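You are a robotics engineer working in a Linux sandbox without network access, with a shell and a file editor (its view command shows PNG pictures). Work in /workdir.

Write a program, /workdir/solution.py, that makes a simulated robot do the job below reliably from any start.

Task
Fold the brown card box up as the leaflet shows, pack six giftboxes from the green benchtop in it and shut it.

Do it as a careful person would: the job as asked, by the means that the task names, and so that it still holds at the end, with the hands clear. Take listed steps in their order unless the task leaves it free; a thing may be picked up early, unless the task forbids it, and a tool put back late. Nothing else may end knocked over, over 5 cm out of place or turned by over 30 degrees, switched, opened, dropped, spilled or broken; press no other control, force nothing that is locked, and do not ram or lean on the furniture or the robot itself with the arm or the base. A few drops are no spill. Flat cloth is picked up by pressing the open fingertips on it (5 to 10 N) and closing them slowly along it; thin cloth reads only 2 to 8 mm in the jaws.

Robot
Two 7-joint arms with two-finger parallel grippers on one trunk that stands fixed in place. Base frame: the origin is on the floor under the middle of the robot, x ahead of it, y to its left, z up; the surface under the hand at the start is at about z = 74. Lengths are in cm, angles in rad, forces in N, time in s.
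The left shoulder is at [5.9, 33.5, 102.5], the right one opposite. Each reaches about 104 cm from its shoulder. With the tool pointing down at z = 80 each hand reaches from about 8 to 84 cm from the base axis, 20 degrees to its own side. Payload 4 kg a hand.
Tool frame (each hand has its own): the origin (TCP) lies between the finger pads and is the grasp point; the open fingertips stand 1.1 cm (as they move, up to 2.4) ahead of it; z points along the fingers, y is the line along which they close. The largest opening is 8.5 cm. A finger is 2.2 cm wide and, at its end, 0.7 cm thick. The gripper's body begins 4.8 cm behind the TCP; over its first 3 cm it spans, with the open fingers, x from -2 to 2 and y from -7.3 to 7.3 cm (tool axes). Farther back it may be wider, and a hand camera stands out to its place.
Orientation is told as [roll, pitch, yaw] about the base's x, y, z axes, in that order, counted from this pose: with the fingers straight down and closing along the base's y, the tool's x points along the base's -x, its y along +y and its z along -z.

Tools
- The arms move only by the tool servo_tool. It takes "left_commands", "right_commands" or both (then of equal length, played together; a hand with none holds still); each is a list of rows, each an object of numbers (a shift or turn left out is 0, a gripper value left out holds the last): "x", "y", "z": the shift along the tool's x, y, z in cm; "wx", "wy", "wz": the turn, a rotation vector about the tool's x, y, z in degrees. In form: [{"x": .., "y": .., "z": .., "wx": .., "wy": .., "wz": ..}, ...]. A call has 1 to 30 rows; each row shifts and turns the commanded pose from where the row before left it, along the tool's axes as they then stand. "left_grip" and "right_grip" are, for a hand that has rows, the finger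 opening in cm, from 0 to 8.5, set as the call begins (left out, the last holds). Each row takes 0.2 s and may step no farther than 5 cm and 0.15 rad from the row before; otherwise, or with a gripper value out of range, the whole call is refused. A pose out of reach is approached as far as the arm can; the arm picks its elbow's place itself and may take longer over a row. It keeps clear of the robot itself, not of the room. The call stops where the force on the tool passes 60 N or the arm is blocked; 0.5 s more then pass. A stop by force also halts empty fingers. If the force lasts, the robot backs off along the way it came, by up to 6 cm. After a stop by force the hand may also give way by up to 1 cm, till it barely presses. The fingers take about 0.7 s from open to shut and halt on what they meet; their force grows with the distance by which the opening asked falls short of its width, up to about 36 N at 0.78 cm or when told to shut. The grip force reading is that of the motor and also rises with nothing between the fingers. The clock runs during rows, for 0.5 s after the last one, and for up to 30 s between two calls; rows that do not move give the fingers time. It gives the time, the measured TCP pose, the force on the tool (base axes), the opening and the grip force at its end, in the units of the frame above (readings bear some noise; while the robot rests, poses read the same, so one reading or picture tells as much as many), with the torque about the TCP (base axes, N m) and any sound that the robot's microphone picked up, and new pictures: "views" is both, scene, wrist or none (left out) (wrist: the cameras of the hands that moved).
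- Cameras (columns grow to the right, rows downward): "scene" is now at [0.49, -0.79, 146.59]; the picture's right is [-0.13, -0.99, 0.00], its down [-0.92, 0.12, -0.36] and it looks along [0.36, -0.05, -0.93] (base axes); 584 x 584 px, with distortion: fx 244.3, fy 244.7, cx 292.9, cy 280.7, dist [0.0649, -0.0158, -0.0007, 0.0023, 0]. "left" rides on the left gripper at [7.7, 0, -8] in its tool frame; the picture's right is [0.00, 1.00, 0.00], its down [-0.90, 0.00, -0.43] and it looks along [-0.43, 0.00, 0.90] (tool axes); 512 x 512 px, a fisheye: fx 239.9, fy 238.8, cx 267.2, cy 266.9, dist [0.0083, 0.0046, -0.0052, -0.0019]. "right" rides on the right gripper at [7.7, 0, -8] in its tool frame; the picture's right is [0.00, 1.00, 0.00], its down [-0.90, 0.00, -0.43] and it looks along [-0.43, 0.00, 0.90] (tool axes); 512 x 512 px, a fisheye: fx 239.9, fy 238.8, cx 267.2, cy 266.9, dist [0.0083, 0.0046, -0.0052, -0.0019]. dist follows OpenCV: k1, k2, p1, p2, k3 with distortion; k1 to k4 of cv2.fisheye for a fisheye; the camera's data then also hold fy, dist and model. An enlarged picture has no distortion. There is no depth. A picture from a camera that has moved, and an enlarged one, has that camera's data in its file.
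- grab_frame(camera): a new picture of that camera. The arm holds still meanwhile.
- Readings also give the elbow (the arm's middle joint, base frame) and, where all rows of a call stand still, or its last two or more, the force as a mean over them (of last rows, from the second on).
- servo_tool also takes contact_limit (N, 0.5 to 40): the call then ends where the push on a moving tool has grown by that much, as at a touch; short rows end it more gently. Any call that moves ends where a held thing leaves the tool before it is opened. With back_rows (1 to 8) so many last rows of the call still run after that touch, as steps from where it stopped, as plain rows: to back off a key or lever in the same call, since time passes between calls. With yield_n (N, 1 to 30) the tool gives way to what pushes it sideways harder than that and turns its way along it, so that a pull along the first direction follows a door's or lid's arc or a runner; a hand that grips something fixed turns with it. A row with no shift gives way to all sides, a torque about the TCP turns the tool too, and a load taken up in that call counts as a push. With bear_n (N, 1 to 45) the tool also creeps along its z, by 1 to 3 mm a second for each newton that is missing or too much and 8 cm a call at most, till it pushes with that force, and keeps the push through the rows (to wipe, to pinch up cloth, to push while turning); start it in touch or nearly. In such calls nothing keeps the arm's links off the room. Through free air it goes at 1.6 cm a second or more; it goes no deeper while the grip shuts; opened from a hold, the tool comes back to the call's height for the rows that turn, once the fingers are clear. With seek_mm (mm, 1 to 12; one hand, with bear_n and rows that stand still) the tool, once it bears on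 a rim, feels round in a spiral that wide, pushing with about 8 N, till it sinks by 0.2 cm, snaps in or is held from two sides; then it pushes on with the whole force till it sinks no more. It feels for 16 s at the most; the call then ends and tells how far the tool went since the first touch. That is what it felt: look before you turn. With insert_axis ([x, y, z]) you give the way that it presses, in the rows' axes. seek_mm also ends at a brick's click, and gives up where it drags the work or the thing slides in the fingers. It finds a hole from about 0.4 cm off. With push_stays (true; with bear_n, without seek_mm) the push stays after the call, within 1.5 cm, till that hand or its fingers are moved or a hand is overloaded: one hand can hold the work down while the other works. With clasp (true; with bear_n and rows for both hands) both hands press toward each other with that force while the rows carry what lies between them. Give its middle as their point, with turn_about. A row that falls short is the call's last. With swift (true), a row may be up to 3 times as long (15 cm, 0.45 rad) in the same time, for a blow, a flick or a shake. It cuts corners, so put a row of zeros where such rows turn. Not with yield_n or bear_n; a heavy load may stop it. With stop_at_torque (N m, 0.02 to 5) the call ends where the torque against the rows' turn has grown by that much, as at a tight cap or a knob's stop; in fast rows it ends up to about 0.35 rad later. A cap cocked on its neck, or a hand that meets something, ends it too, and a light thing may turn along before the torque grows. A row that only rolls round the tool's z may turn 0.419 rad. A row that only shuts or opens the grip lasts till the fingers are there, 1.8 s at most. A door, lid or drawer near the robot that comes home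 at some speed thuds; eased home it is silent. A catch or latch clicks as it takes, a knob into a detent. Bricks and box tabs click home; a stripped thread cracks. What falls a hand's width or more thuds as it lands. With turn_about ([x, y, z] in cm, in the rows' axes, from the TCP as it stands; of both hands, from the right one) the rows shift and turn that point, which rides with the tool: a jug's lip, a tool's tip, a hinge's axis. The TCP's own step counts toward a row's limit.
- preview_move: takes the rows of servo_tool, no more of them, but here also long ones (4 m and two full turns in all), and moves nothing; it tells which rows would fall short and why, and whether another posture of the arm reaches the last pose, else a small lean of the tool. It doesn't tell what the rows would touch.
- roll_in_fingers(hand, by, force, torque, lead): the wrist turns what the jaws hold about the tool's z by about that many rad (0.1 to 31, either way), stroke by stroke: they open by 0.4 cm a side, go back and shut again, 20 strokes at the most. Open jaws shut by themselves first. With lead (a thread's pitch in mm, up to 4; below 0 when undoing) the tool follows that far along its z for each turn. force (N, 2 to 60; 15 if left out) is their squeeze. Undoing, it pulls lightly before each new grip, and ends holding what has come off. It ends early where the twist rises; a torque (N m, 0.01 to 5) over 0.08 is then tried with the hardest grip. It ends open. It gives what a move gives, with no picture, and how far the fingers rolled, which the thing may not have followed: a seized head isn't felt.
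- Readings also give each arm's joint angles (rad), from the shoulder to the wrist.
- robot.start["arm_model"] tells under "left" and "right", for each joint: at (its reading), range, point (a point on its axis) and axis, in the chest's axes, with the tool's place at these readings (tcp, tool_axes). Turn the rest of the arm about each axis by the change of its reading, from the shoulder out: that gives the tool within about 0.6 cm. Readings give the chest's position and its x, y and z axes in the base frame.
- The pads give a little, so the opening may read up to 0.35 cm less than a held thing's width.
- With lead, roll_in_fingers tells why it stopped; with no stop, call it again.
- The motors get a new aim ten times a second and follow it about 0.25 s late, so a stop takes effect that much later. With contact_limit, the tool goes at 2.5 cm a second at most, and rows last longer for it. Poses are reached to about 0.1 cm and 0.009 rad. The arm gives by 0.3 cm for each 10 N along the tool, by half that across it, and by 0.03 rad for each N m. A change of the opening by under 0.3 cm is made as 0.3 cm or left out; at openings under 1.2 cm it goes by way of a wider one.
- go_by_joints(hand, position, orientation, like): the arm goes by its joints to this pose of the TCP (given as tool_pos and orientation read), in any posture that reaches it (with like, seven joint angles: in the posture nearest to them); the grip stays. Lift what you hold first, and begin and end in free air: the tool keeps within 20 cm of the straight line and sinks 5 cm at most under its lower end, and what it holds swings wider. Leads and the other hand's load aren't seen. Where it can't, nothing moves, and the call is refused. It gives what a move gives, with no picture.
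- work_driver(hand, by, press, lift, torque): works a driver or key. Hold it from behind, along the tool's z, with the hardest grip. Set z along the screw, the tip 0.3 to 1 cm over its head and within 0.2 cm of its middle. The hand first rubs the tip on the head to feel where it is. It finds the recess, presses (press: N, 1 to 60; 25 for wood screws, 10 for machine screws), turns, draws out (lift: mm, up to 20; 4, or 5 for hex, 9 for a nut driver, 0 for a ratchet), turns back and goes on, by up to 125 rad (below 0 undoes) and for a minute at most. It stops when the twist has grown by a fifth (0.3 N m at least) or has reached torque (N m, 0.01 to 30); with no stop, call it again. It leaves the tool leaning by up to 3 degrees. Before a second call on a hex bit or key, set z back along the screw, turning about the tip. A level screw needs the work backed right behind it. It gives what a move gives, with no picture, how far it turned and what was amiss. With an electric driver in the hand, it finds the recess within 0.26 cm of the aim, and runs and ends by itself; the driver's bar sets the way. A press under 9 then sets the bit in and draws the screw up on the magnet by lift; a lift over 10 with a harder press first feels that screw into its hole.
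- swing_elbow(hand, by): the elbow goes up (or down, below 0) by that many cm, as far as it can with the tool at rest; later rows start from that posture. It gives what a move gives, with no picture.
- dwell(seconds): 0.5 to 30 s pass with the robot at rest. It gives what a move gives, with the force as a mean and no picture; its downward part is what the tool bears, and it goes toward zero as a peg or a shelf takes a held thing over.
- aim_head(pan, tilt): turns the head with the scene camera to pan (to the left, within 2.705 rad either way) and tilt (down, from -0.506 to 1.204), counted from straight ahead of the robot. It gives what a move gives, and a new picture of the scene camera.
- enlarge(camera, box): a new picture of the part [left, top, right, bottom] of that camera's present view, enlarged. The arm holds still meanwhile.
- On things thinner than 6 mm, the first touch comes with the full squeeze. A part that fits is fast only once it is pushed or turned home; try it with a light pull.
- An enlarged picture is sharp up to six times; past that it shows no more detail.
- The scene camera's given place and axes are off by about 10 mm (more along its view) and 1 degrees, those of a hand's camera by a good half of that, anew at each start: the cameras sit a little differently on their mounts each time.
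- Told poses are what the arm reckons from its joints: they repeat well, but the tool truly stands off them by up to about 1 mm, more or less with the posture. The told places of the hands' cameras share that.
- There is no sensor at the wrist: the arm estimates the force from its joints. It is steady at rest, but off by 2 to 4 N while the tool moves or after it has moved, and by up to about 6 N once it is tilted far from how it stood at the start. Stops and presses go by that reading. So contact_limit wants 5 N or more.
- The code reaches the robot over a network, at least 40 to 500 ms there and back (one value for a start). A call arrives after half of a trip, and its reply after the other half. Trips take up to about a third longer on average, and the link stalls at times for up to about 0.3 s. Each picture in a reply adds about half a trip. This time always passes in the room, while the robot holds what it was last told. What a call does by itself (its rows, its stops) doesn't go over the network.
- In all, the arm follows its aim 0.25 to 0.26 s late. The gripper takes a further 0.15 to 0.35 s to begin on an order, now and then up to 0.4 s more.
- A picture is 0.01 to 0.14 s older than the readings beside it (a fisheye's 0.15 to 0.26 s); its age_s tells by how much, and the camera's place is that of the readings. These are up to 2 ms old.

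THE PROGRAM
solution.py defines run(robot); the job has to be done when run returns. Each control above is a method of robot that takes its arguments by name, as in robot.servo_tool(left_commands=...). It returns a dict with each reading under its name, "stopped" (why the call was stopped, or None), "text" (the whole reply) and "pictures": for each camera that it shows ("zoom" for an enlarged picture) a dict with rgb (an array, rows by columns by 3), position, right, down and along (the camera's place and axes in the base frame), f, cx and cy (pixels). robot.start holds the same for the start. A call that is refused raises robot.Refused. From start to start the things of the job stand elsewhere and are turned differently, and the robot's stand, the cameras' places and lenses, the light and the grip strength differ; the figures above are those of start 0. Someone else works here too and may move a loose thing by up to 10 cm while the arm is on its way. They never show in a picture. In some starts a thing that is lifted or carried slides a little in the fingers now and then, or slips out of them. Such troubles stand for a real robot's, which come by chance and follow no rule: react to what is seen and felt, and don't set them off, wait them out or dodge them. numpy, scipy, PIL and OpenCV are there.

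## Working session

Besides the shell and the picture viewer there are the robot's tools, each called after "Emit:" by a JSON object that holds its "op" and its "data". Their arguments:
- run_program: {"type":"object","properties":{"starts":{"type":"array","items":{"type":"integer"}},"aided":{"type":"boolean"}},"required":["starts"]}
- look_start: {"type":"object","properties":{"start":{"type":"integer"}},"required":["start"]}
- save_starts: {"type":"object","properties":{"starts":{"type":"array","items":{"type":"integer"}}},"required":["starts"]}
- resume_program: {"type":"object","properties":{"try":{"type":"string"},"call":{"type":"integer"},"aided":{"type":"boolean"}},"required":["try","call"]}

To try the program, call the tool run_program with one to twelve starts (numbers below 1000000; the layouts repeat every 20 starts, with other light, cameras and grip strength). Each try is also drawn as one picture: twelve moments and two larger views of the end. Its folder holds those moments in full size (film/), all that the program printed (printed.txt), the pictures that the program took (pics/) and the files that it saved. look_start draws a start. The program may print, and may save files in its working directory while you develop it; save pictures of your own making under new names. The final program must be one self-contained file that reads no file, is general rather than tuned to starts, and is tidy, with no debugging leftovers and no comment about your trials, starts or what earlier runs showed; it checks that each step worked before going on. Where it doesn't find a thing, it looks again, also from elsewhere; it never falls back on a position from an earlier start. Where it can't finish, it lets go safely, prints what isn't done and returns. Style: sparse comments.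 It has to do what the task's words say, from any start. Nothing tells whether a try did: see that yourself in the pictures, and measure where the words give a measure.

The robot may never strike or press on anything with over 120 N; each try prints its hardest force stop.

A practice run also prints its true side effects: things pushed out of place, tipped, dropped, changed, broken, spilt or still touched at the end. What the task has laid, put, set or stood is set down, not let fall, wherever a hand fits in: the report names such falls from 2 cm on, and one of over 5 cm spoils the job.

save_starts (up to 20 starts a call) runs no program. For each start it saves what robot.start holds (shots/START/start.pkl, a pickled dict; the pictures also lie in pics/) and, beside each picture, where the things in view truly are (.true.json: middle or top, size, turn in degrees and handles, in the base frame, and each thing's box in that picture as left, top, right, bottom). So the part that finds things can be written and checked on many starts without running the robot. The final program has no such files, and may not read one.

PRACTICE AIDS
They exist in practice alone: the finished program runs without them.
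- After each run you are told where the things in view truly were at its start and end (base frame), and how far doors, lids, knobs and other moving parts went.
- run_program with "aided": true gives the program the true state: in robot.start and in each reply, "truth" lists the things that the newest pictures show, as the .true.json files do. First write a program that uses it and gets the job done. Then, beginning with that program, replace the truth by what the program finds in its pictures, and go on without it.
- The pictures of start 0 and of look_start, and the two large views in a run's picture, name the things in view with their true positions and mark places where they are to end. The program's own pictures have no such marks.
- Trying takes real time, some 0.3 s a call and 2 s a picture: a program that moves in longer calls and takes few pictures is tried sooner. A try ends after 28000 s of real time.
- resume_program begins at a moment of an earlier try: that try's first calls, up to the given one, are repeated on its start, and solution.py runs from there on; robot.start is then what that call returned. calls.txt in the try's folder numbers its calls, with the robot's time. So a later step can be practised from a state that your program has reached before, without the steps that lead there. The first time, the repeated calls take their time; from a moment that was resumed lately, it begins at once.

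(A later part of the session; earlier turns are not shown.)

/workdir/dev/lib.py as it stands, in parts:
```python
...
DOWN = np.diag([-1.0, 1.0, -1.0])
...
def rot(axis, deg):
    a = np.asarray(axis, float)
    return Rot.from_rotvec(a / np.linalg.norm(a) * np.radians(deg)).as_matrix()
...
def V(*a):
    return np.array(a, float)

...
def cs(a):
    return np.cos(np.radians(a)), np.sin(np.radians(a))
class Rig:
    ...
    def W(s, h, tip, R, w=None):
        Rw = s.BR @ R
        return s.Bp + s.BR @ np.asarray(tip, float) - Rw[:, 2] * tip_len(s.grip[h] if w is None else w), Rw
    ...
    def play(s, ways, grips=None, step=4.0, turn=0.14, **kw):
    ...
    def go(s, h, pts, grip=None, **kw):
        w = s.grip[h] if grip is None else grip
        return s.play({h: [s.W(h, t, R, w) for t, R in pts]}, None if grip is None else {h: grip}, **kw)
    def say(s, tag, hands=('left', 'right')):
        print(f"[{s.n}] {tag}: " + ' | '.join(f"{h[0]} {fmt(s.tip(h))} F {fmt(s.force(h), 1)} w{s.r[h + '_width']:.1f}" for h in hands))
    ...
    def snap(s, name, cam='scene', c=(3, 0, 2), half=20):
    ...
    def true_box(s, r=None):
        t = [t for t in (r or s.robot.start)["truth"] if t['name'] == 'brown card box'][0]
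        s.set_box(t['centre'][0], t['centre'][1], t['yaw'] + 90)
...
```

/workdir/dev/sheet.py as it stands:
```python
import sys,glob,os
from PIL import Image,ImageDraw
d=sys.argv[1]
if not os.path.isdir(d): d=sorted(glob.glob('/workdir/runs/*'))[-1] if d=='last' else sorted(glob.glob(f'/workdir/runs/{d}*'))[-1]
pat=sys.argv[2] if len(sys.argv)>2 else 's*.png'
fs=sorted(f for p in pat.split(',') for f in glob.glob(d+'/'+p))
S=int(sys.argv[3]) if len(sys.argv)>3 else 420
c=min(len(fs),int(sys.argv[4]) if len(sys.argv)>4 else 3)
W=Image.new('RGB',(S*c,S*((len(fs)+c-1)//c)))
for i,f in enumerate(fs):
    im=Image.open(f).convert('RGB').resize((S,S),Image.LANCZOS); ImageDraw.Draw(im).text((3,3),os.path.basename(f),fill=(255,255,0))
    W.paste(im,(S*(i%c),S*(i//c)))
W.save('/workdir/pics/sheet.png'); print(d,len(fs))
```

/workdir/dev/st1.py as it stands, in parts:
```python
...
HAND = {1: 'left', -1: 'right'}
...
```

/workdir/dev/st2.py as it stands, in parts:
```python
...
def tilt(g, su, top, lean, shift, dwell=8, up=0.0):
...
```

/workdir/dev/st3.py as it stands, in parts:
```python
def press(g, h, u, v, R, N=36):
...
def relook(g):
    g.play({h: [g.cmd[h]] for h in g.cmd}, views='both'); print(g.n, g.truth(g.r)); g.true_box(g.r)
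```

```bash
cd /workdir; cat dev/st2.py dev/st3.py dev/x.py; cat dev/mk.sh dev/last.sh
```

```text
def lean_out(t):
    return rot(Y, -t) @ rot(Z, 90) @ DOWN
def front(g, u, z, t, w=0, back=0.6, v=0):
    R = lean_out(t)
    return (V(u, v, z) + R[:, 1] * (back + w / 2), R)
def lead(g, u, z, t, w):
    R = lean_out(t)
    return (V(u, 0, z) + R[:, 1] * (w / 2), R)
def stage2a(g):
    h = 'left'
    hold(g, -1, 4, 3, rot(X, 20) @ rot(Y, 15) @ DOWN, 38)
    g.go(h, [((-14, 6, 12), lean_out(0)), front(g, -16.3, 6, 0), front(g, -16.3, 1, 0)])
    g.go(h, [front(g, -16.1, -0.1, 0), front(g, -14.95, -0.1, 0)], step=0.4); g.say('pre')
    def arc(a):
        c, s = cs(a)
        r = I(a, [0, 15, 30, 60], [7.8, 7.4, 7.0, 6.7])
        return front(g, -7.15 - r * c, -0.1 + (r + 0.3) * s, I(a, [4, 20], [0, 35]))
    g.go(h, [arc(a) for a in np.linspace(1.5, 60, 30)]); g.snap('a', 'right')
    g.go(h, [front(g, -14, 6, 35), front(g, -17, 4, 35), front(g, -16.5, 1.2, 35)], step=0.7)
    g.go(h, [front(g, u, z, 35) for u, z in ((-13, 1.2), (-11, 1.5), (-9.5, 2.3), (-8.3, 2.8), (-7.1, 3.0))], step=0.4); g.say('p3', (h,)); g.snap('a', 'right')
    g.robot.dwell(seconds=8); g.n += 1
    g.go(h, [front(g, u, z, 30) for u, z in ((-10, 3.0), (-12, 5))], step=0.7); g.snap('rel', 'right')
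def stage2b(g):
    h = 'left'
    w = 4.2
    g.go(h, [lead(g, -12, 14, 10, w), lead(g, -17, 9, 25, w), lead(g, -16.5, 2.8, 25, w)], grip=w)
    g.go(h, [lead(g, u, z, 25, w) for u, z in ((-14, 3.0), (-12.5, 4.2), (-11, 5.3))], step=0.5); g.say('t0', (h,)); g.snap('b', 'right')
    g.go(h, [lead(g, u, z, 25, w) for u, z in ((-9.5, 6.2), (-8, 6.8))], step=0.5); g.say('t0', (h,)); g.snap('b', 'right')
    def arc(th):
        c, s = cs(th)
        return lead(g, -7.15 + 3.7 * s - 0.7 * c, 4.07 + 3.7 * c + 0.2 * s, 22, w)
    g.go(h, [arc(20), arc(30)], step=0.5); g.say('t30', (h,)); g.snap('b', 'right')
    for lo in (30, 60):
        g.go(h, [arc(a) for a in np.linspace(lo + 5, lo + 30, 6)], step=0.5); g.say(f't{lo + 30}', (h,)); g.snap('b', 'right')
    g.go(h, [lead(g, -3.3, 3.2, 10, w)], step=0.3); g.say('d1', (h,)); g.snap('c', 'right')
    g.go(h, [lead(g, -4.0, 2.3, 0, 3.3)], grip=3.3, step=0.3); g.say('d2', (h,)); g.snap('c', 'right')
    g.go(h, [lead(g, -5.0, 1.7, 0, 2.3)], grip=2.3, step=0.3); g.say('d3', (h,)); g.snap('c', 'right')
    g.go(h, [lead(g, -6.0, 1.3, 0, 1.3)], grip=1.3, step=0.3); g.say('d4', (h,)); g.snap('c', 'right')
    g.go(h, [lead(g, -6.85, 1.0, 0, 0)] * 3, grip=0, step=0.3); g.say('d5', (h,)); g.snap('c', 'right')
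def tilt(g, su, top, lean, shift, dwell=8, up=0.0):
    R0 = rot(Y, -su * lean) @ DOWN
    piv = V(su * 7.15, 0, 0.125)
    def pose(sg, a, w=0.25, back=0):
        Q = rot(Y, su * a)
        p = V(up, sg * 10.15, 1.2) - back * R0[:, 2]
        return g.W(HAND[sg], piv + Q @ (p - piv) + V(shift * a / top, 0, -0.2 * min(1, a / 15)), Q @ R0, w)
    g.play({h: [pose(sg, 0, 3, 8), pose(sg, 0, 3, 0.3)] for sg, h in HAND.items()}, {'left': 3, 'right': 3}, step=2)
    g.play({h: [pose(sg, 0)] * 4 for sg, h in HAND.items()}, {'left': 0, 'right': 0}); g.say('pinched')
    g.play({h: [pose(sg, a) for a in np.linspace(0, top, 20)[1:]] for sg, h in HAND.items()}); g.say('tilted'); g.snap('tilt', 'left'); g.snap('tilt')
    g.robot.dwell(seconds=dwell); g.n += 1
    g.play({h: [pose(sg, a) for a in np.linspace(top, 0, 20)[1:]] for sg, h in HAND.items()}); g.say('back')
    g.play({h: [pose(sg, 0, 3, 0.3)] * 3 for sg, h in HAND.items()}, {'left': 3, 'right': 3})
    g.play({h: [pose(sg, 0, 3, 8)] for sg, h in HAND.items()}, views='both'); print(g.n, g.truth(g.r))
def closed_at(P, n, t, extra=0):
    R = lean_out(t); k = abs(n @ R[:, 1])
    return (P + n * (0.125 + max(0.6 * k, 1.3 * k + 0.7 * (n @ R[:, 2])) - extra), R)
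def precrease(g, top=132):
    h = 'left'
    g.go(h, [((-12, 0, 14), lean_out(10)), ((-17, 0, 9), lean_out(25)), ((-16.5, 0, 2.6), lean_out(25))], grip=0)
    g.go(h, [((u, 0, z), lean_out(25)) for u, z in ((-14.3, 2.8), (-12.8, 4.0), (-11.2, 5.2), (-9.7, 6.2), (-8.3, 6.9))], step=0.5); g.say('t0', (h,))
    def arc(th):
        c, s = cs(th); d, n = V(s, 0, c), V(-c, 0, s)
        P = V(-7.15, 0, 4.075) + 3.2 * d if th <= 90 else V(-6.5, 0, 4.075) + I(th, [90, 135], [2.55, 3.3]) * d
        return closed_at(P, n, I(th, [60, 130], [25, 10]), I(th, [0, 25], [0, 0.35]))
    for lo, hi in ((0, 60), (60, 90), (90, 110), (110, top)):
        g.go(h, [arc(a) for a in np.linspace(lo, hi, 11)[1:]]); g.say(f't{hi}', (h,)); g.snap('p', 'right')
    g.robot.dwell(seconds=8); g.n += 1
    g.go(h, [arc(a) for a in np.linspace(top, 60, 11)[1:]] + [((-7, 0, 8), lean_out(25)), ((-11, 0, 9), lean_out(25))], step=0.8); g.snap('rel', 'right')
def tuck(g):
    h = 'left'; w = 4.2
    g.go(h, [lead(g, -11, 9, 30, w), lead(g, -9.5, 6, 30, w)], grip=w)
    g.go(h, [lead(g, u, z, 30, w) for u, z in ((-7, 5.8), (-5, 5.2), (-3.6, 4.4))], step=0.4); g.say('t90', (h,)); g.snap('b', 'right')
    g.go(h, [lead(g, -3.3, 3.2, 15, w)], step=0.3); g.say('d1', (h,)); g.snap('c', 'right')
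    g.go(h, [lead(g, -4.0, 2.3, 0, 3.3)], grip=3.3, step=0.3); g.say('d2', (h,)); g.snap('c', 'right')
    g.go(h, [lead(g, -5.0, 1.7, 0, 2.3)], grip=2.3, step=0.3); g.say('d3', (h,)); g.snap('c', 'right')
    g.go(h, [lead(g, -6.0, 1.3, 0, 1.3)], grip=1.3, step=0.3); g.say('d4', (h,)); g.snap('c', 'right')
    g.go(h, [lead(g, -6.85, 1.0, 0, 0)] * 3, grip=0, step=0.3); g.say('d5', (h,)); g.snap('c', 'right')
def press(g, h, u, v, R, N=36):
    g.go(h, [((u, v, 9), R), ((u, v, 1.0), R), ((u, v, 1.0), R)], grip=0)
    F0 = g.force(h)
    p = V(u, v, -0.1)
    g.go(h, [(p, R)] * 2, step=0.4)
    F = g.force(h) - F0
    k = np.clip(N / max(F[2], 5), 1, 3)
    p = p + V(0.04 * F[0] * k, 0.04 * F[1] * k, -0.04 * (N - F[2]))
    g.go(h, [(p, R)] * 2, step=0.3)
    F2 = g.force(h) - F0
    p = p + V(0.04 * F2[0], 0.04 * F2[1], -0.04 * (N - F2[2]))
    g.go(h, [(p, R)] * 2, step=0.3)
    print('hold', fmt(F, 1), fmt(F2, 1), fmt(g.force(h) - F0, 1), fmt(p), fmt(g.tip(h)))
def fold_flat(g, h, P, out, R0, L, top, N=15):
    ax = np.cross(Z, out)
    def Rt(t):
        return rot(ax, t) @ R0
    def arc(a, r, tilt, N=0, dz=0):
        c, s = cs(a); R = Rt(tilt); y = R[:, 1] * np.sign(R[:, 1] @ out)
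        return (P + out * (r * c + 0.125 * s - 0.06 * N * c) + Z * (0.125 + r * s - 0.125 * c - 0.03 * N * s + dz) + y * 0.6, R)
    o = lambda d, z: P + out * (L + d) + Z * z
    g.go(h, [(o(1.25, 8), R0), (o(1.25, 1), R0)], grip=0)
    g.go(h, [(o(1.05, -0.1), R0), (o(0.6 - 0.063 * N, -0.1), R0)], step=0.4); g.say('pre')
    g.go(h, [arc(a, L, I(a, [8, 30], [0, 20]), N, I(a, [0, 20, 60], [-0.1, -0.15, -0.3])) for a in np.linspace(2, 60, 28)]); g.snap('lift', h)
    R = Rt(20)
    g.go(h, [arc(45, L + 0.1, 20), (o(1.55, 1.6), R), (o(1.35, 0.35), R)], step=0.7)
    r = L - 0.6
    g.go(h, [(o(0.25, 0.35), R)] + [arc(a, r, I(a, [20, 45], [20, 30]), 0, I(a, [20, 60, 80], [-0.45, -0.3, 0])) for a in range(24, 61, 4)], step=0.4)
    def over(a):
        c, s = cs(a); d, n = out * c + Z * s, out * s - Z * c
        R = Rt(I(a, [90, 150], [30, 10])); k = abs(n @ R[:, 1])
        return (P + Z * 0.125 + r * d + n * (0.125 + max(0.6 * k, 1.3 * k + 0.7 * (n @ R[:, 2])) - 0.3), R)
    g.go(h, [over(a) for a in np.linspace(70, top, 18)]); g.snap('top', h)
    g.robot.dwell(seconds=8); g.n += 1
    p, R = over(75)
    g.go(h, [over(a) for a in np.linspace(top, 75, 12)] + [(p + 1.5 * out, R), (p + 1.5 * out + 6 * Z, R)])
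    g.snap('rest', h)
def relook(g):
    g.play({h: [g.cmd[h]] for h in g.cmd}, views='both'); print(g.n, g.truth(g.r)); g.true_box(g.r)
def run(robot):
    g = Rig(robot); g.true_box(robot.grab_frame(camera='scene')); g.n += 1
    g.play({h: [g.W(h, (0, sg * 10.15, 9), DOWN, 3), g.W(h, (0, sg * 10.15, 1.5), DOWN, 3)] for sg, h in HAND.items()}, {'left': 3, 'right': 3})
    g.play({h: [g.W(h, (0, sg * 10.15, 1.5), DOWN, 0.25)] * 4 for sg, h in HAND.items()}, {'left': 0, 'right': 0})
    g.play({h: [g.W(h, (-12, sg * 10.15, 1.5), DOWN, 0.25)] for sg, h in HAND.items()}, step=1.5)
    g.play({h: [g.W(h, (-12, sg * 10.15, 1.8), DOWN, 3)] * 3 + [g.W(h, (-12, sg * 10.15, 9), DOWN, 3), g.W(h, (-3, sg * 17, 12), DOWN, 3)] for sg, h in HAND.items()}, {'left': 3, 'right': 3})
    relook(g)
    press(g, 'right', 17.5, -3, rot(X, 20) @ DOWN)
    fold_flat(g, 'left', V(17.5, 9.7, 0), Y, DOWN, 3.0, 155)
    rise(g, 'right'); g.go('right', [((17.5, -15, 9), DOWN)]); relook(g)
    press(g, 'left', 17.5, 3, rot(X, -20) @ DOWN)
    fold_flat(g, 'right', V(17.5, -9.7, 0), -Y, DOWN, 3.0, 155)
    rise(g, 'left'); g.go('left', [((22, 17, 11), DOWN)]); relook(g)
    press(g, 'right', 14, -2, rot(X, 20) @ rot(Y, -20) @ DOWN, 45)
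    g.go('left', [((28, 6, 11), lean_out(0))])
    fold_flat(g, 'left', V(24.34, 0, 0), X, lean_out(0), 3.05, 165, 20)
    g.go('left', [((10, 20, 14), DOWN)]); rise(g, 'right'); g.go('right', [((5, -18, 14), DOWN)]); relook(g); g.snap('all', c=(9, 0, 2))
#!/bin/bash
cd /workdir; cat dev/lib.py "$@" > solution.py; python3 -m py_compile solution.py
#!/bin/bash
cd /workdir; d=$(ls -d runs/* | tail -1); echo $d; cat $d/log.txt; tail -5 $d/printed.txt; python3 dev/sheet.py last "${1:-s*.png}" ${2:-400} ${3:-3}
```

```bash
cd /workdir; tail -12 runs/028_start0/calls.txt; cat runs/028_start0/log.txt; ls runs/028_start0 runs/028_start0/film; cat dev/sheet.py; ls start0/pics pics | head -60
```

```text
203 446.6 s servo_tool
204 450.9 s servo_tool
205 451.2 s grab_frame
206 460.1 s dwell
207 464.3 s servo_tool
208 464.5 s grab_frame
209 468.3 s servo_tool
210 469.7 s servo_tool
211 471.4 s servo_tool
212 472.4 s servo_tool
213 472.9 s grab_frame
214 473.3 s enlarge
6 BOX (-12.1 -0.0 0.2) dyaw -0 tilt 0 S:90/90 EB:89/87 
hold (-0.4 -0.9 8.9) (-5.2 -4.9 30.0) (-2.6 -2.6 32.5) (17.25 -3.30 -1.42) (17.51 -3.05 0.23)
[12] pre: l (17.41 13.14 0.01) F (-0.5 13.0 7.5) w0.0 | r (17.52 -3.05 0.23) F (-3.9 -4.0 33.5) w0.0
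[14] lift: S:90/? EB:89/87 W:40/0 
[18] top: S:90/? EB:89/87 W:158/0 
[21] rest: S:?/90 EB:89/87 W:95/0 
24 S:90/? EB:89/87 W:95/0 
hold (-1.5 2.8 10.3) (-2.7 2.2 27.9) (-2.3 2.0 33.2) (17.20 3.42 -1.45) (17.47 2.86 0.28)
[30] pre: l (17.47 2.86 0.28) F (-1.0 1.2 33.8) w0.0 | r (17.48 -13.39 -0.04) F (-0.9 -15.1 3.8) w0.0
[32] lift: S:?/90 EB:89/87 W:95/42 
[36] top: S:?/90 EB:89/87 W:95/157 
[39] rest: S:90/? EB:89/87 W:95/94 
42 S:?/90 EB:89/87 W:95/94 
hold (-2.8 -2.1 15.1) (-2.9 -4.6 35.3) (-2.8 -3.9 41.9) (13.55 -2.44 -1.68) (14.01 -2.01 0.57)
[49] pre: l (27.81 -0.06 0.12) F (17.7 -3.1 -1.5) w0.0 | r (13.96 -1.99 0.56) F (-1.8 -4.3 43.7) w0.0
[51] lift: S:?/90 EB:89/87 B:-0/0/46 W:95/94 
[55] top: S:?/90 EB:89/87 B:-0/0/167 W:95/94 
[58] rest: S:?/90 EB:89/87 B:-0/0/101 W:95/94 
62 BOX (-0.5 -0.4 0.2) dyaw -0 tilt 0 S:90/90 EB:89/87 W:95/94 
[63] all: S:90/90 EB:89/87 W:95/94 
runs/028_start0:
calls.txt
film
film.png
log.txt
pics
printed.txt
rec.txt
s014_lift.png
s018_top.png
s021_rest.png
s032_lift.png
s036_top.png
s039_rest.png
s051_lift.png
s055_top.png
s058_rest.png
s063_all.png
solution.py

runs/028_start0/film:
00_292s.png
01_310s.png
02_327s.png
03_344s.png
04_364s.png
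05_371s.png
06_416s.png
07_417s.png
08_441s.png
09_464s.png
10_473s.png
11_473s.png
import sys,glob,os
from PIL import Image,ImageDraw
d=sys.argv[1]
if not os.path.isdir(d): d=sorted(glob.glob('/workdir/runs/*'))[-1] if d=='last' else sorted(glob.glob(f'/workdir/runs/{d}*'))[-1]
pat=sys.argv[2] if len(sys.argv)>2 else 's*.png'
fs=sorted(f for p in pat.split(',') for f in glob.glob(d+'/'+p))
S=int(sys.argv[3]) if len(sys.argv)>3 else 420
c=min(len(fs),int(sys.argv[4]) if len(sys.argv)>4 else 3)
W=Image.new('RGB',(S*c,S*((len(fs)+c-1)//c)))
for i,f in enumerate(fs):
    im=Image.open(f).convert('RGB').resize((S,S),Image.LANCZOS); ImageDraw.Draw(im).text((3,3),os.path.basename(f),fill=(255,255,0))
    W.paste(im,(S*(i%c),S*(i//c)))
W.save('/workdir/pics/sheet.png'); print(d,len(fs))
pics:
all0.png
all1.png
leaf.png
rect.png
sheet.png

start0/pics:
000_left.json
000_left.png
000_right.json
000_right.png
000_scene.json
000_scene.png
```

View /workdir/runs/028_start0/s063_all.png

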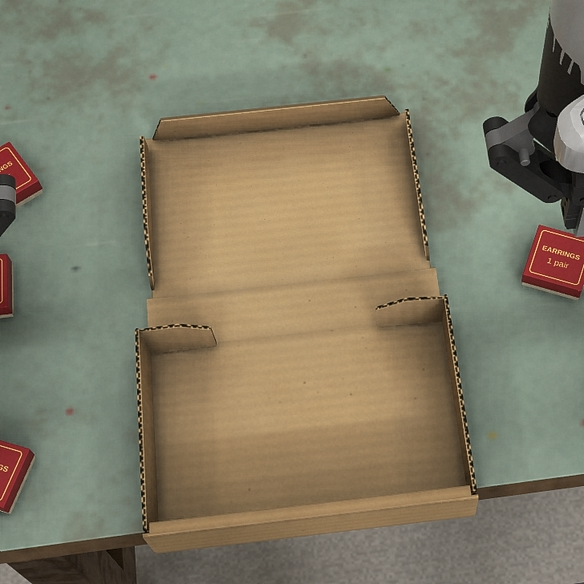

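View /workdir/pics/leaf.png

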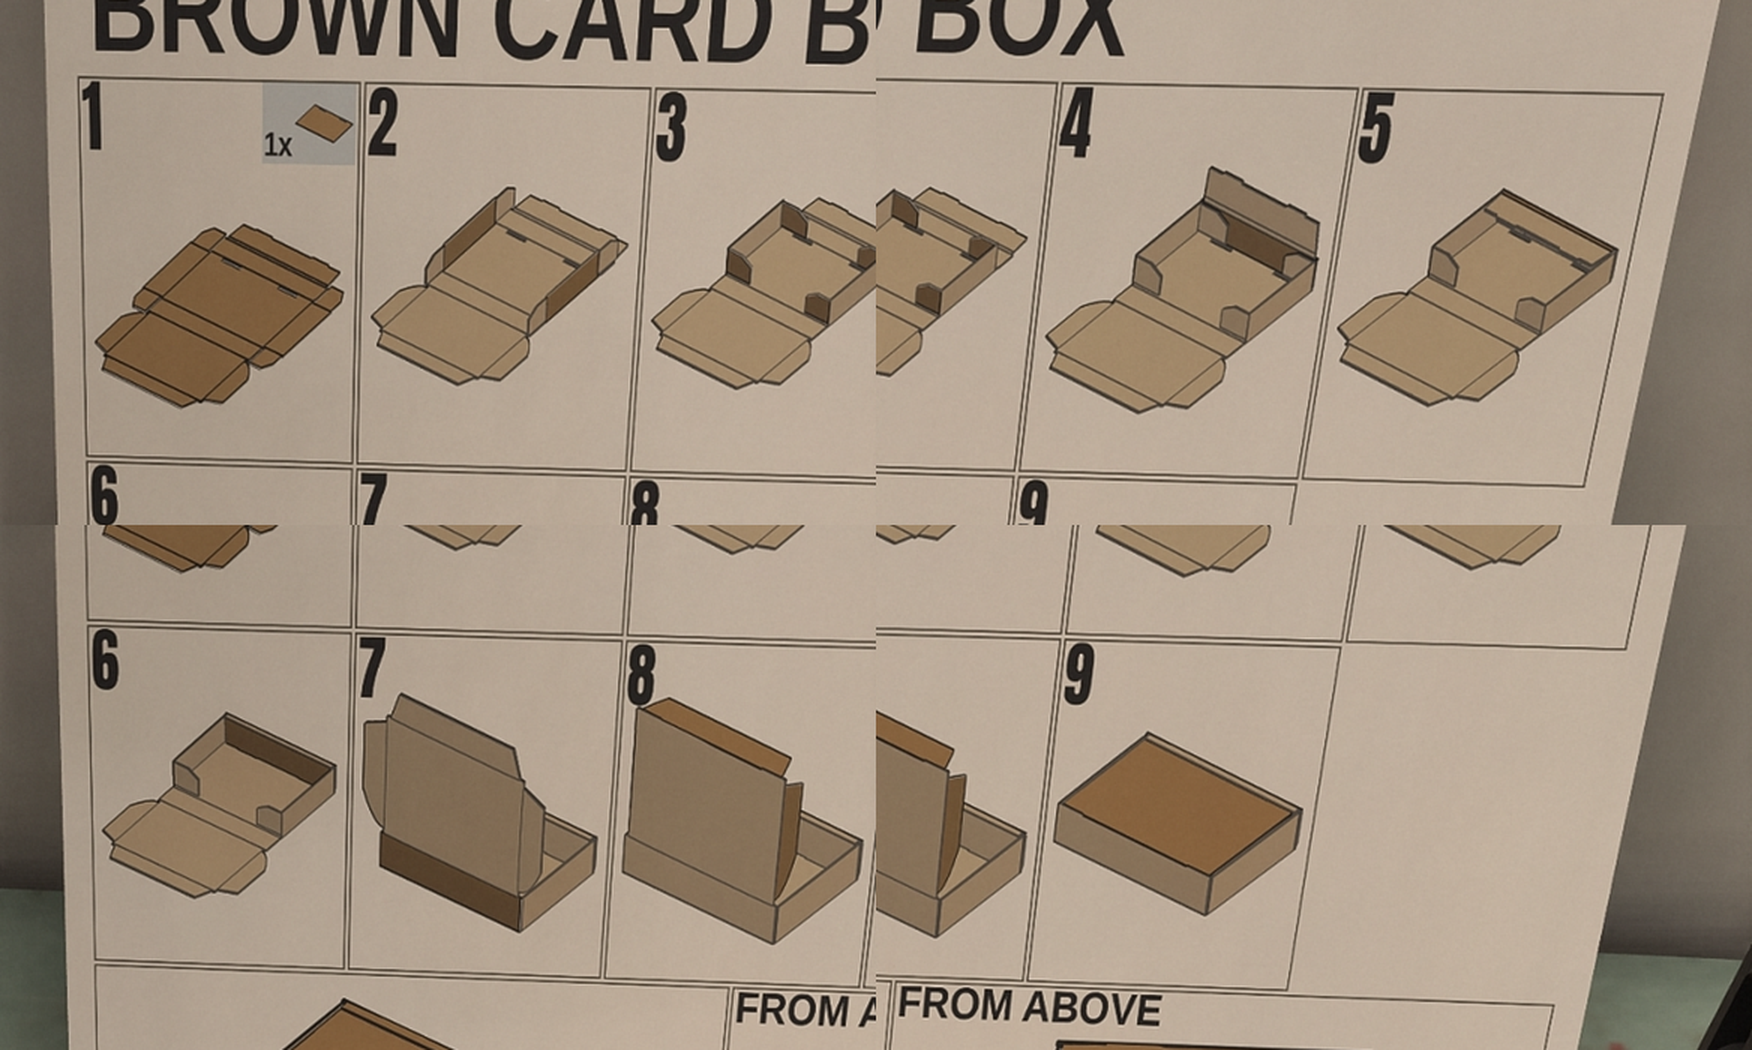

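View /workdir/start0/pics/000_scene.png

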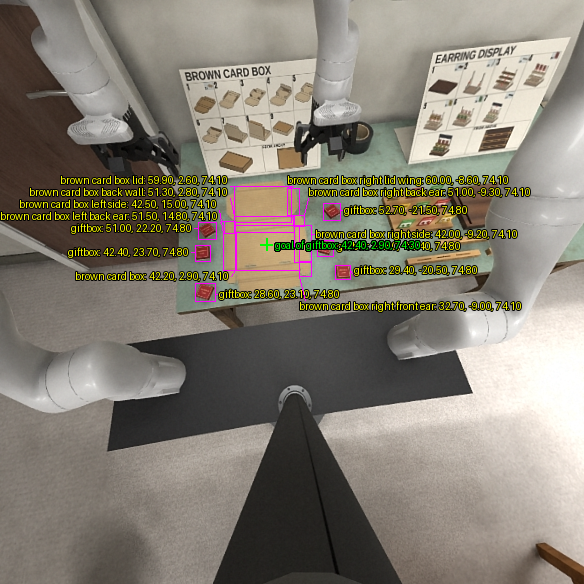

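```bash
cd /workdir; cat > dev/x.py <<'E'
def run(robot):
    g = Rig(robot); g.true_box(robot.grab_frame(camera='scene')); g.n += 1
    tilt(g, 1, 88, 20, 0)
    relook(g); g.snap('all', c=(9, 0, 6))
    g.go('left', [((0, 16, 24), DOWN)], grip=0)
    Rh = rot(X, 25) @ rot(Y, -10) @ DOWN
    g.go('right', [((-3, -12, 12), Rh)], grip=0)
    press(g, 'right', -3, -5, Rh, 15)
    def at(psi, r=11.3, extra=0):
        a = min(psi, 90); c, s = cs(a); C, S = cs(psi)
        P = V(7.15 + 3.91 * c + r * C, 3, 0.125 + 3.91 * s + r * S)
        n = V(S, 0, -C)
        return (P + n * 0.125 + X * 1.1 * (1 if psi < 175 else 0.5), rot(X, -15) @ DOWN)
    R = at(0)[1]
    g.go('left', [((21, 6, 22), R), ((21, 3, 12), R)])
    for lo, hi in ((60, 75), (75, 90), (90, 120)):
        g.go('left', [at(a) for a in np.linspace(lo, hi, 6)]); g.say(f'p{hi}'); g.snap('c', c=(5, 0, 6))
    g.go('right', [((-3, -6, 6), Rh), ((-10, -8, 7), Rh), ((-9.5, -7, 2.5), Rh), ((-8.5, -7, 2.5), Rh)])
    for lo, hi in ((120, 145), (145, 160), (160, 170), (170, 176), (176, 181), (181, 184)):
        g.go('left', [at(a) for a in np.linspace(lo, hi, 6)], step=0.4); g.say(f'p{hi}'); g.snap('c', c=(2, 0, 4), half=16)
    robot.dwell(seconds=8)
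    g.go('left', [at(175), at(160)], step=0.4); g.say('rel'); g.snap('c', c=(2, 0, 4), half=16)
E
dev/mk.sh dev/st1.py dev/st2.py dev/st3.py dev/x.py
```

```text
(no output)
```

Emit:
{"op": "resume_program", "data": {"try": "runs/028_start0", "call": 214, "aided": true}}

```text
start 0: the program ran to its end; ended at 561 s after 53 calls; force stops 1, the hardest at 61 N; side effects: none; picture: runs/029_start0/film.png
truly, at the start (base frame, cm): brown card box middle [42.2, 2.9, 74.1], turned -91.0 degrees; giftbox middle [28.6, 23.1, 74.8], turned -115.0 degrees; brown card box inside top [42.4, 2.9, 74.3], turned -91.0 degrees; giftbox middle [42.4, 23.7, 74.8], turned -90.0 degrees; giftbox middle [52.7, -21.5, 74.8], turned -63.0 degrees; giftbox middle [29.4, -20.5, 74.8], turned -96.0 degrees; giftbox middle [51.0, 22.2, 74.8], turned -61.0 degrees; giftbox middle [38.8, -16.4, 74.8], turned -116.0 degrees; brown card box right back ear middle [51.0, -9.3, 74.1], turned to 0.0 degrees (shut 90.0, open 0.0); brown card box right lid wing middle [60.0, -8.6, 74.1], turned to 0.0 degrees (shut 90.0, open 0.0); brown card box right side middle [42.0, -9.2, 74.1], turned to 0.0 degrees (shut 90.0, open 0.0); brown card box left back ear middle [51.5, 14.8, 74.1], turned to 0.0 degrees (shut 90.0, open 0.0); brown card box left side middle [42.5, 15.0, 74.1], turned to 0.0 degrees (shut 90.0, open 0.0); brown card box back wall middle [51.3, 2.8, 74.1], turned to -0.0 degrees (shut 90.0, open 0.0); brown card box lid middle [59.9, 2.6, 74.1], turned to 0.0 degrees (shut 90.0, open 0.0); brown card box right front ear middle [32.7, -9.0, 74.1], turned to 0.0 degrees (shut 90.0, open 0.0)
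truly, at the end (base frame, cm): brown card box middle [28.8, 2.0, 74.1], turned -91.0 degrees; giftbox middle [28.6, 23.1, 74.8], turned -115.0 degrees; brown card box inside top [29.0, 2.0, 74.3], turned -91.0 degrees; giftbox middle [42.4, 23.7, 74.8], turned -90.0 degrees; giftbox middle [52.7, -21.5, 74.8], turned -63.0 degrees; giftbox middle [29.4, -20.5, 74.8], turned -96.0 degrees; giftbox middle [51.0, 22.2, 74.8], turned -61.0 degrees; giftbox middle [38.8, -16.4, 74.8], turned -116.0 degrees; brown card box wall top middle [22.0, 2.1, 78.0], turned to 92.6 degrees (shut 90.0, open 0.0); brown card box right side middle [28.7, -8.1, 76.1], turned to 89.8 degrees (shut 90.0, open 0.0); brown card box inner wall middle [22.4, 2.1, 76.1], turned to 86.4 degrees (shut 90.0, open 0.0); brown card box front wall middle [21.7, 2.1, 76.1], turned to 89.2 degrees (shut 90.0, open 0.0); brown card box left front ear middle [22.1, 9.9, 76.1], turned to 89.5 degrees (shut 90.0, open 0.0); brown card box left side middle [29.0, 12.2, 76.1], turned to 89.5 degrees (shut 90.0, open 0.0); brown card box left back ear middle [35.8, 9.9, 76.1], turned to 88.0 degrees (shut 90.0, open 0.0); brown card box right back ear middle [35.7, -6.0, 76.1], turned to 86.8 degrees (shut 90.0, open 0.0)
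truly, parts that move: brown card box right back ear turns from 90 (shut) to 0 (open) degrees: 0 at the start, 0 to 89.3 on the way, 86.8 at the end; brown card box right lid wing turns from 90 (shut) to 0 (open) degrees: 0 at the start, 0 to 157.9 on the way, 94 at the end; brown card box right side turns from 90 (shut) to 0 (open) degrees: 0 at the start, 0 to 90.2 on the way, 89.8 at the end; brown card box left back ear turns from 90 (shut) to 0 (open) degrees: 0 at the start, 0 to 89.3 on the way, 88 at the end; brown card box left side turns from 90 (shut) to 0 (open) degrees: 0 at the start, 0 to 89.7 on the way, 89.5 at the end; brown card box back wall turns from 90 (shut) to 0 (open) degrees: -0 at the start, -0.3 to 42.5 on the way, 42.5 at the end; brown card box lid turns from 90 (shut) to 0 (open) degrees: 0 at the start, -0.3 to 0.5 on the way, 0.4 at the end; brown card box right front ear turns from 90 (shut) to 0 (open) degrees: 0 at the start, 0 to 0 on the way, 0 at the end
```

```bash
cd /workdir; dev/last.sh 's*.png' 380 4
```

```text
runs/029_start0
[3] pinched: l (0.06 10.17 1.26) F (1.0 -0.9 1.1) w0.3 | r (0.07 -10.15 1.18) F (-0.0 0.9 0.8) w0.3
[4] tilted: l (8.14 10.12 7.40) F (0.3 0.5 5.2) w0.3 | r (8.20 -10.16 7.29) F (-1.7 1.2 4.6) w0.3
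[5] tilt: BOX (7.2 0.0 7.3) dyaw -0 tilt 87 S:89/90 EF:90/? EB:89/89 F:?/?/86 W:95/94 
[6] tilt: BOX (7.2 0.0 7.3) dyaw -0 tilt 87 S:89/90 EF:90/? EB:89/89 F:?/?/86 W:95/94 
[8] back: l (0.15 10.17 1.24) F (2.1 -1.0 1.6) w0.3 | r (0.16 -10.10 1.29) F (3.0 2.4 9.9) w0.3
10 S:90/90 EB:88/87 F:89/93/86 W:?/94 
11 S:90/90 EB:88/87 F:89/93/86 W:?/94 
[12] all: S:90/90 EB:88/87 F:89/93/86 W:?/94 
   stopped: stopped in row 5 (right hand): the force on the tool passed its limit at 61 N (the readings are from after the stop); the commanded pose is now the measured one
hold (0.1 -2.4 8.8) (-3.2 0.5 11.9) (0.1 -0.9 14.6) (-3.12 -5.14 -0.47) (-2.37 -5.42 0.56)
[20] p75: l (12.35 3.11 14.76) F (1.4 0.5 0.4) w0.0 | r (-2.40 -5.44 0.56) F (0.4 -0.3 19.3) w0.0
[21] c: S:?/90 EB:?/87 F:89/93/86 B:?/0/101 W:95/? 
[22] p90: l (8.41 3.07 15.31) F (1.2 -0.2 0.4) w0.0 | r (-2.40 -5.44 0.54) F (0.5 -0.1 18.8) w0.0
[23] c: S:?/90 EB:?/87 F:89/93/86 B:?/0/101 W:95/? 
[24] p120: l (2.76 3.11 13.90) F (2.3 0.0 0.8) w0.0 | r (-2.41 -5.44 0.54) F (0.6 -0.3 18.8) w0.0
[25] c: S:?/90 EB:88/87 F:89/93/86 B:42/?/? W:95/? 
[27] p145: l (-0.80 3.12 10.64) F (1.0 -0.2 0.7) w0.0 | r (-4.83 -6.30 6.77) F (1.5 0.1 0.0) w0.0
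[28] c: BOX (-0.3 -0.3 0.1) dyaw -0 tilt 0 S:90/90 EF:90/? EB:88/87 F:89/93/86 
[29] p160: l (-2.18 3.08 8.01) F (2.0 -0.8 1.7) w0.0 | r (-4.83 -6.31 6.77) F (1.5 0.1 0.0) w0.0
[30] c: BOX (-0.3 -0.3 0.1) dyaw -0 tilt 0 S:90/90 EF:90/? EB:88/87 F:89/93/86 
[31] p170: l (-2.72 3.09 6.08) F (0.9 -0.6 0.9) w0.0 | r (-4.83 -6.31 6.77) F (1.5 0.2 0.0) w0.0
[32] c: BOX (-0.3 -0.3 0.1) dyaw -0 tilt 0 S:90/90 EB:88/87 F:89/93/86 B:42/?/? 
[33] p176: l (-3.42 3.09 4.93) F (0.7 0.1 0.2) w0.0 | r (-4.83 -6.31 6.77) F (1.5 0.0 0.0) w0.0
[34] c: BOX (-0.3 -0.3 0.1) dyaw -0 tilt 0 S:90/90 EB:88/87 F:89/93/86 B:42/?/? 
[35] p181: l (-3.51 3.13 3.99) F (1.1 -0.9 0.4) w0.0 | r (-4.83 -6.31 6.77) F (1.5 0.2 0.0) w0.0
[36] c: BOX (-0.3 -0.3 0.1) dyaw -0 tilt 0 S:90/90 EB:88/87 F:89/93/86 B:42/?/? 
[37] p184: l (-3.50 3.12 3.34) F (0.0 -0.3 0.8) w0.0 | r (-4.83 -6.31 6.77) F (1.4 0.1 0.0) w0.0
[38] c: BOX (-0.3 -0.3 0.1) dyaw -0 tilt 0 S:90/90 EB:88/87 F:89/93/86 B:42/?/? 
[39] rel: l (-2.15 3.08 8.04) F (0.0 -0.3 -0.2) w0.0 | r (-4.83 -6.31 6.77) F (1.5 0.2 -0.1) w0.0
[40] c: BOX (-0.3 -0.3 0.1) dyaw -0 tilt 0 S:90/90 EF:90/? EB:88/87 F:89/93/86 
/workdir/runs/029_start0 13
```

View /workdir/pics/sheet.png

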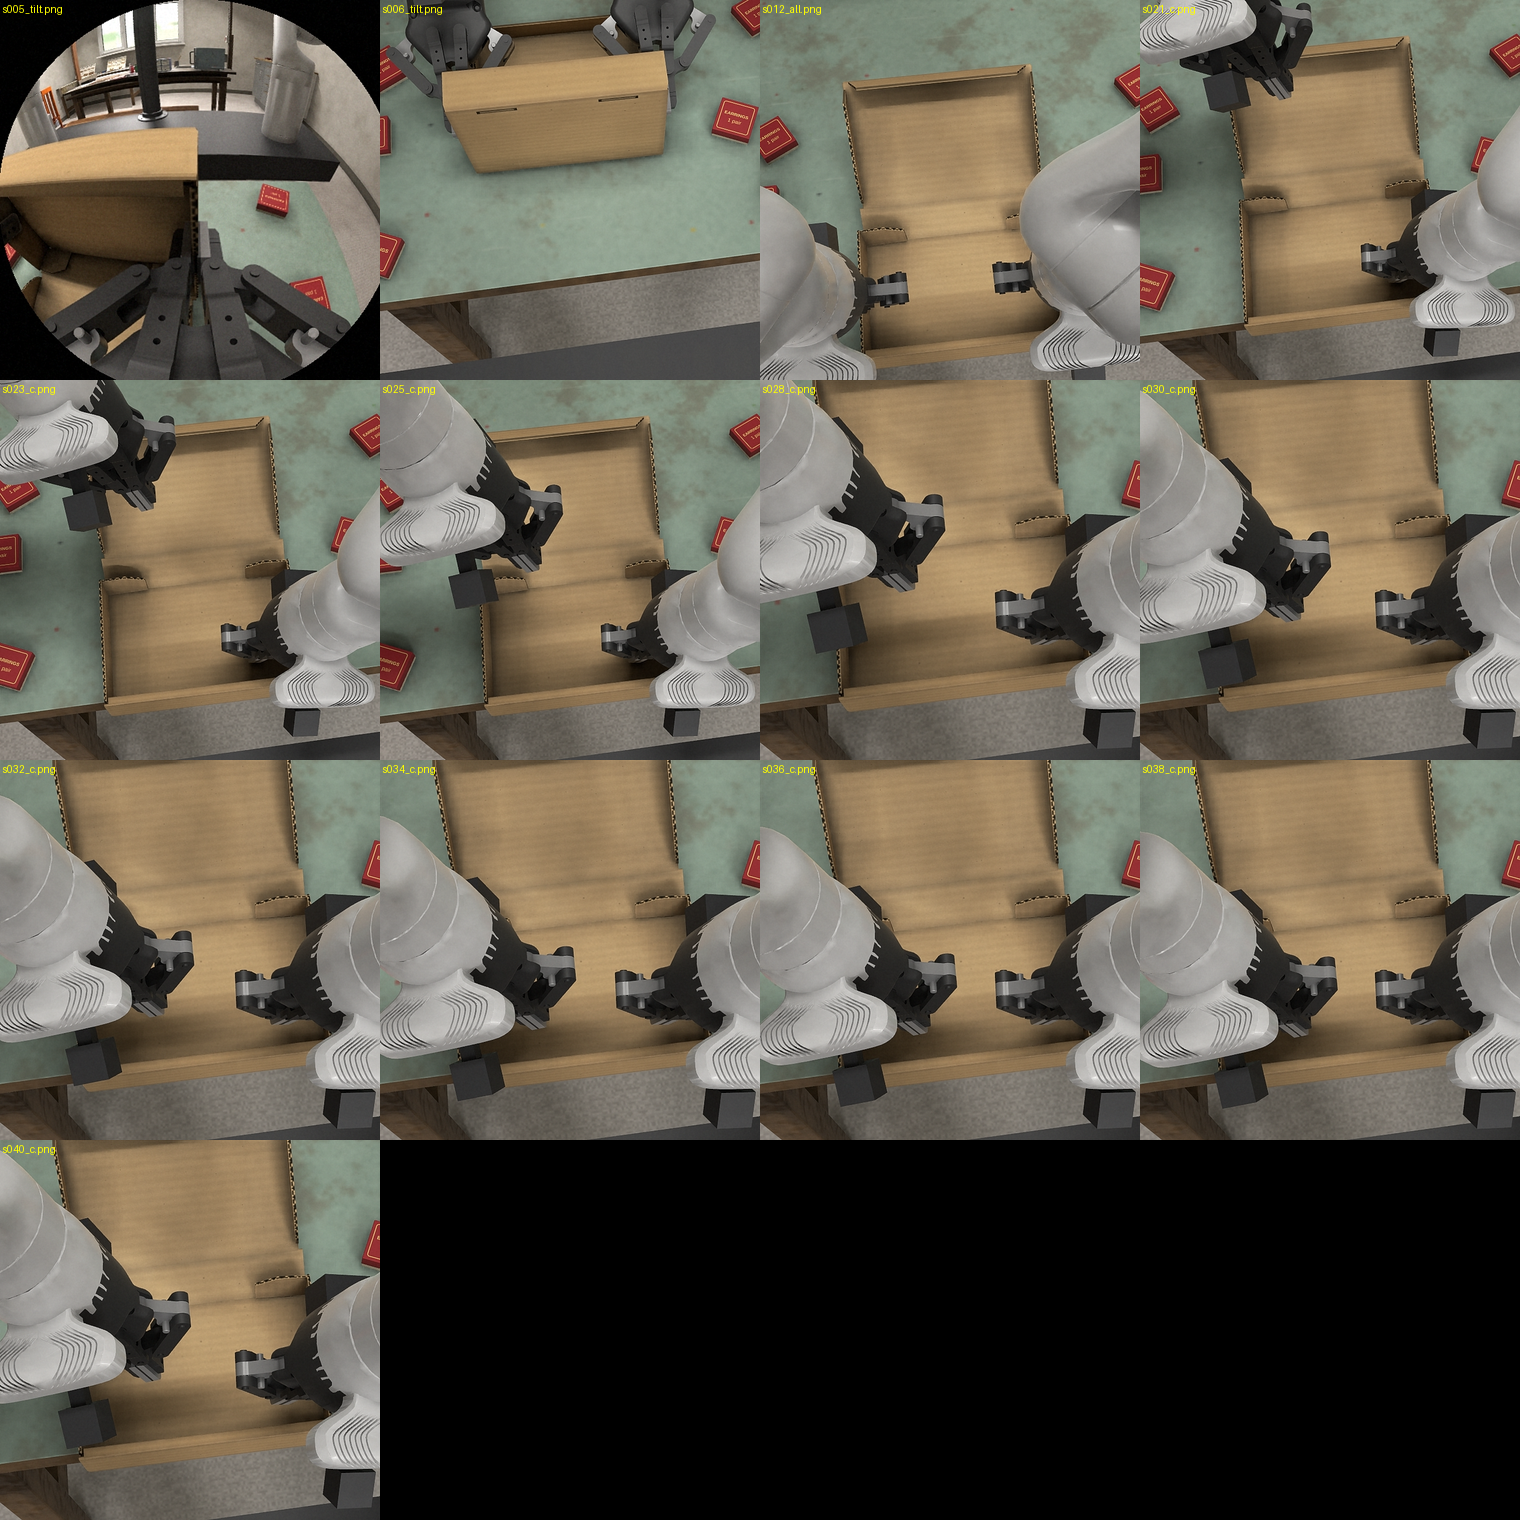

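```bash
cd /workdir
cat >> dev/st3.py <<'E'
def drag(g, du):
    g.play({h: [g.W(h, (0, sg * 10.15, 9), DOWN, 3), g.W(h, (0, sg * 10.15, 1.5), DOWN, 3)] for sg, h in HAND.items()}, {'left': 3, 'right': 3})
    g.play({h: [g.W(h, (0, sg * 10.15, 1.5), DOWN, 0.25)] * 4 for sg, h in HAND.items()}, {'left': 0, 'right': 0})
    g.play({h: [g.W(h, (du, sg * 10.15, 1.5), DOWN, 0.25)] for sg, h in HAND.items()}, step=1.5)
    g.play({h: [g.W(h, (du, sg * 10.15, 1.8), DOWN, 3)] * 3 + [g.W(h, (du, sg * 10.15, 9), DOWN, 3), g.W(h, (du, sg * 17, 12), DOWN, 3)] for sg, h in HAND.items()}, {'left': 3, 'right': 3})
    relook(g)
E
cat > dev/x.py <<'E'
def run(robot):
    g = Rig(robot); g.true_box(robot.grab_frame(camera='scene')); g.n += 1
    drag(g, 13)
    g.go('left', [((0, 18, 20), DOWN)], grip=0)
    Rh = rot(X, 8) @ rot(Y, -15) @ DOWN
    g.go('right', [((-3, -12, 12), Rh)], grip=0)
    press(g, 'right', -2, -4, Rh, 15)
    def at(psi, r=11.5, extra=0):
        a = min(psi, 90); c, s = cs(a); C, S = cs(psi)
        P = V(7.15 + 3.91 * c + r * C, 4, 0.125 + 3.91 * s + r * S)
        n = V(S, 0, -C)
        return (P + n * 0.125 + X * 1.1 * (1 if psi < 175 else 0.5), rot(X, -20) @ DOWN)
    R = at(0)[1]
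    g.go('left', [((22.5, 6, 18), R), ((22.5, 4, 8.8), R), ((19, 4, 10), R)])
    for lo, hi in ((55, 75), (75, 90), (90, 115)):
        g.go('left', [at(a) for a in np.linspace(lo, hi, 6)]); g.say(f'p{hi}'); g.snap('c', c=(5, 0, 6))
    g.go('right', [((-2.5, -4, 6), Rh), ((-10, -6, 7), Rh), ((-10, -6, 2.5), Rh), ((-8.7, -6, 2.5), Rh)]); g.snap('c', c=(5, 0, 6))
    for lo, hi in ((115, 145), (145, 160), (160, 170), (170, 176), (176, 181), (181, 184)):
        g.go('left', [at(a) for a in np.linspace(lo, hi, 6)], step=0.4); g.say(f'p{hi}'); g.snap('c', c=(2, 0, 4), half=16)
    robot.dwell(seconds=8)
    g.go('left', [at(175), at(160)], step=0.4); g.say('rel'); g.snap('c', c=(2, 0, 4), half=16)
E
dev/mk.sh dev/st1.py dev/st2.py dev/st3.py dev/x.py
```

```text
(no output)
```

Emit:
{"op": "resume_program", "data": {"try": "runs/029_start0", "call": 226, "aided": true}}

```text
start 0: the program ran to its end; ended at 568 s after 36 calls; force stops 0; side effects: order box lid is still touched; picture: runs/030_start0/film.png
truly, at the start (base frame, cm): brown card box middle [42.2, 2.9, 74.1], turned -91.0 degrees; giftbox middle [28.6, 23.1, 74.8], turned -115.0 degrees; brown card box inside top [42.4, 2.9, 74.3], turned -91.0 degrees; giftbox middle [42.4, 23.7, 74.8], turned -90.0 degrees; giftbox middle [52.7, -21.5, 74.8], turned -63.0 degrees; giftbox middle [29.4, -20.5, 74.8], turned -96.0 degrees; giftbox middle [51.0, 22.2, 74.8], turned -61.0 degrees; giftbox middle [38.8, -16.4, 74.8], turned -116.0 degrees; brown card box right back ear middle [51.0, -9.3, 74.1], turned to 0.0 degrees (shut 90.0, open 0.0); brown card box right lid wing middle [60.0, -8.6, 74.1], turned to 0.0 degrees (shut 90.0, open 0.0); brown card box right side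 middle [42.0, -9.2, 74.1], turned to 0.0 degrees (shut 90.0, open 0.0); brown card box left back ear middle [51.5, 14.8, 74.1], turned to 0.0 degrees (shut 90.0, open 0.0); brown card box left side middle [42.5, 15.0, 74.1], turned to 0.0 degrees (shut 90.0, open 0.0); brown card box back wall middle [51.3, 2.8, 74.1], turned to -0.0 degrees (shut 90.0, open 0.0); brown card box lid middle [59.9, 2.6, 74.1], turned to 0.0 degrees (shut 90.0, open 0.0); brown card box right front ear middle [32.7, -9.0, 74.1], turned to 0.0 degrees (shut 90.0, open 0.0)
truly, at the end (base frame, cm): brown card box middle [21.5, -11.7, 77.0], turned -42.0 degrees; giftbox middle [28.6, 23.1, 74.8], turned -115.0 degrees; brown card box inside top [21.7, -11.6, 77.1], turned -42.0 degrees; giftbox middle [42.4, 23.7, 74.8], turned -90.0 degrees; giftbox middle [52.7, -21.5, 74.8], turned -63.0 degrees; giftbox middle [29.4, -20.8, 74.8], turned -91.0 degrees; giftbox middle [51.0, 22.2, 74.8], turned -61.0 degrees; giftbox middle [38.8, -16.4, 74.8], turned -116.0 degrees; brown card box lid middle [32.7, 0.5, 77.4], turned to 5.8 degrees (shut 90.0, open 0.0); brown card box lid flap middle [36.5, 4.5, 81.0], turned to 97.8 degrees (shut 90.0, open 0.0); brown card box back wall middle [27.3, -5.5, 74.6], turned to 38.4 degrees (shut 90.0, open 0.0); brown card box right lid wing middle [39.6, -6.2, 78.8], turned to 94.0 degrees (shut 90.0, open 0.0); brown card box right back ear middle [32.2, -11.8, 76.0], turned to 87.0 degrees (shut 90.0, open 0.0); brown card box left back ear middle [20.5, -1.2, 76.0], turned to 88.3 degrees (shut 90.0, open 0.0); brown card box left lid wing middle [25.5, 6.8, 78.8], turned to 94.6 degrees (shut 90.0, open 0.0); brown card box right side middle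 [29.6, -18.0, 78.8], turned to 89.8 degrees (shut 90.0, open 0.0)
truly, parts that move: brown card box right back ear turns from 90 (shut) to 0 (open) degrees: 0 at the start, 0 to 90.1 on the way, 87 at the end; brown card box right lid wing turns from 90 (shut) to 0 (open) degrees: 0 at the start, 0 to 94 on the way, 94 at the end; brown card box right side turns from 90 (shut) to 0 (open) degrees: 0 at the start, 0 to 89.9 on the way, 89.8 at the end; brown card box left back ear turns from 90 (shut) to 0 (open) degrees: 0 at the start, 0 to 89.3 on the way, 88.3 at the end; brown card box left side turns from 90 (shut) to 0 (open) degrees: 0 at the start, 0 to 90 on the way, 89.8 at the end; brown card box back wall turns from 90 (shut) to 0 (open) degrees: -0 at the start, -0 to 46.4 on the way, 38.4 at the end; brown card box lid turns from 90 (shut) to 0 (open) degrees: 0 at the start, 0 to 21.8 on the way, 5.8 at the end; brown card box right front ear turns from 90 (shut) to 0 (open) degrees: 0 at the start, 0 to 0 on the way, 0 at the end
```

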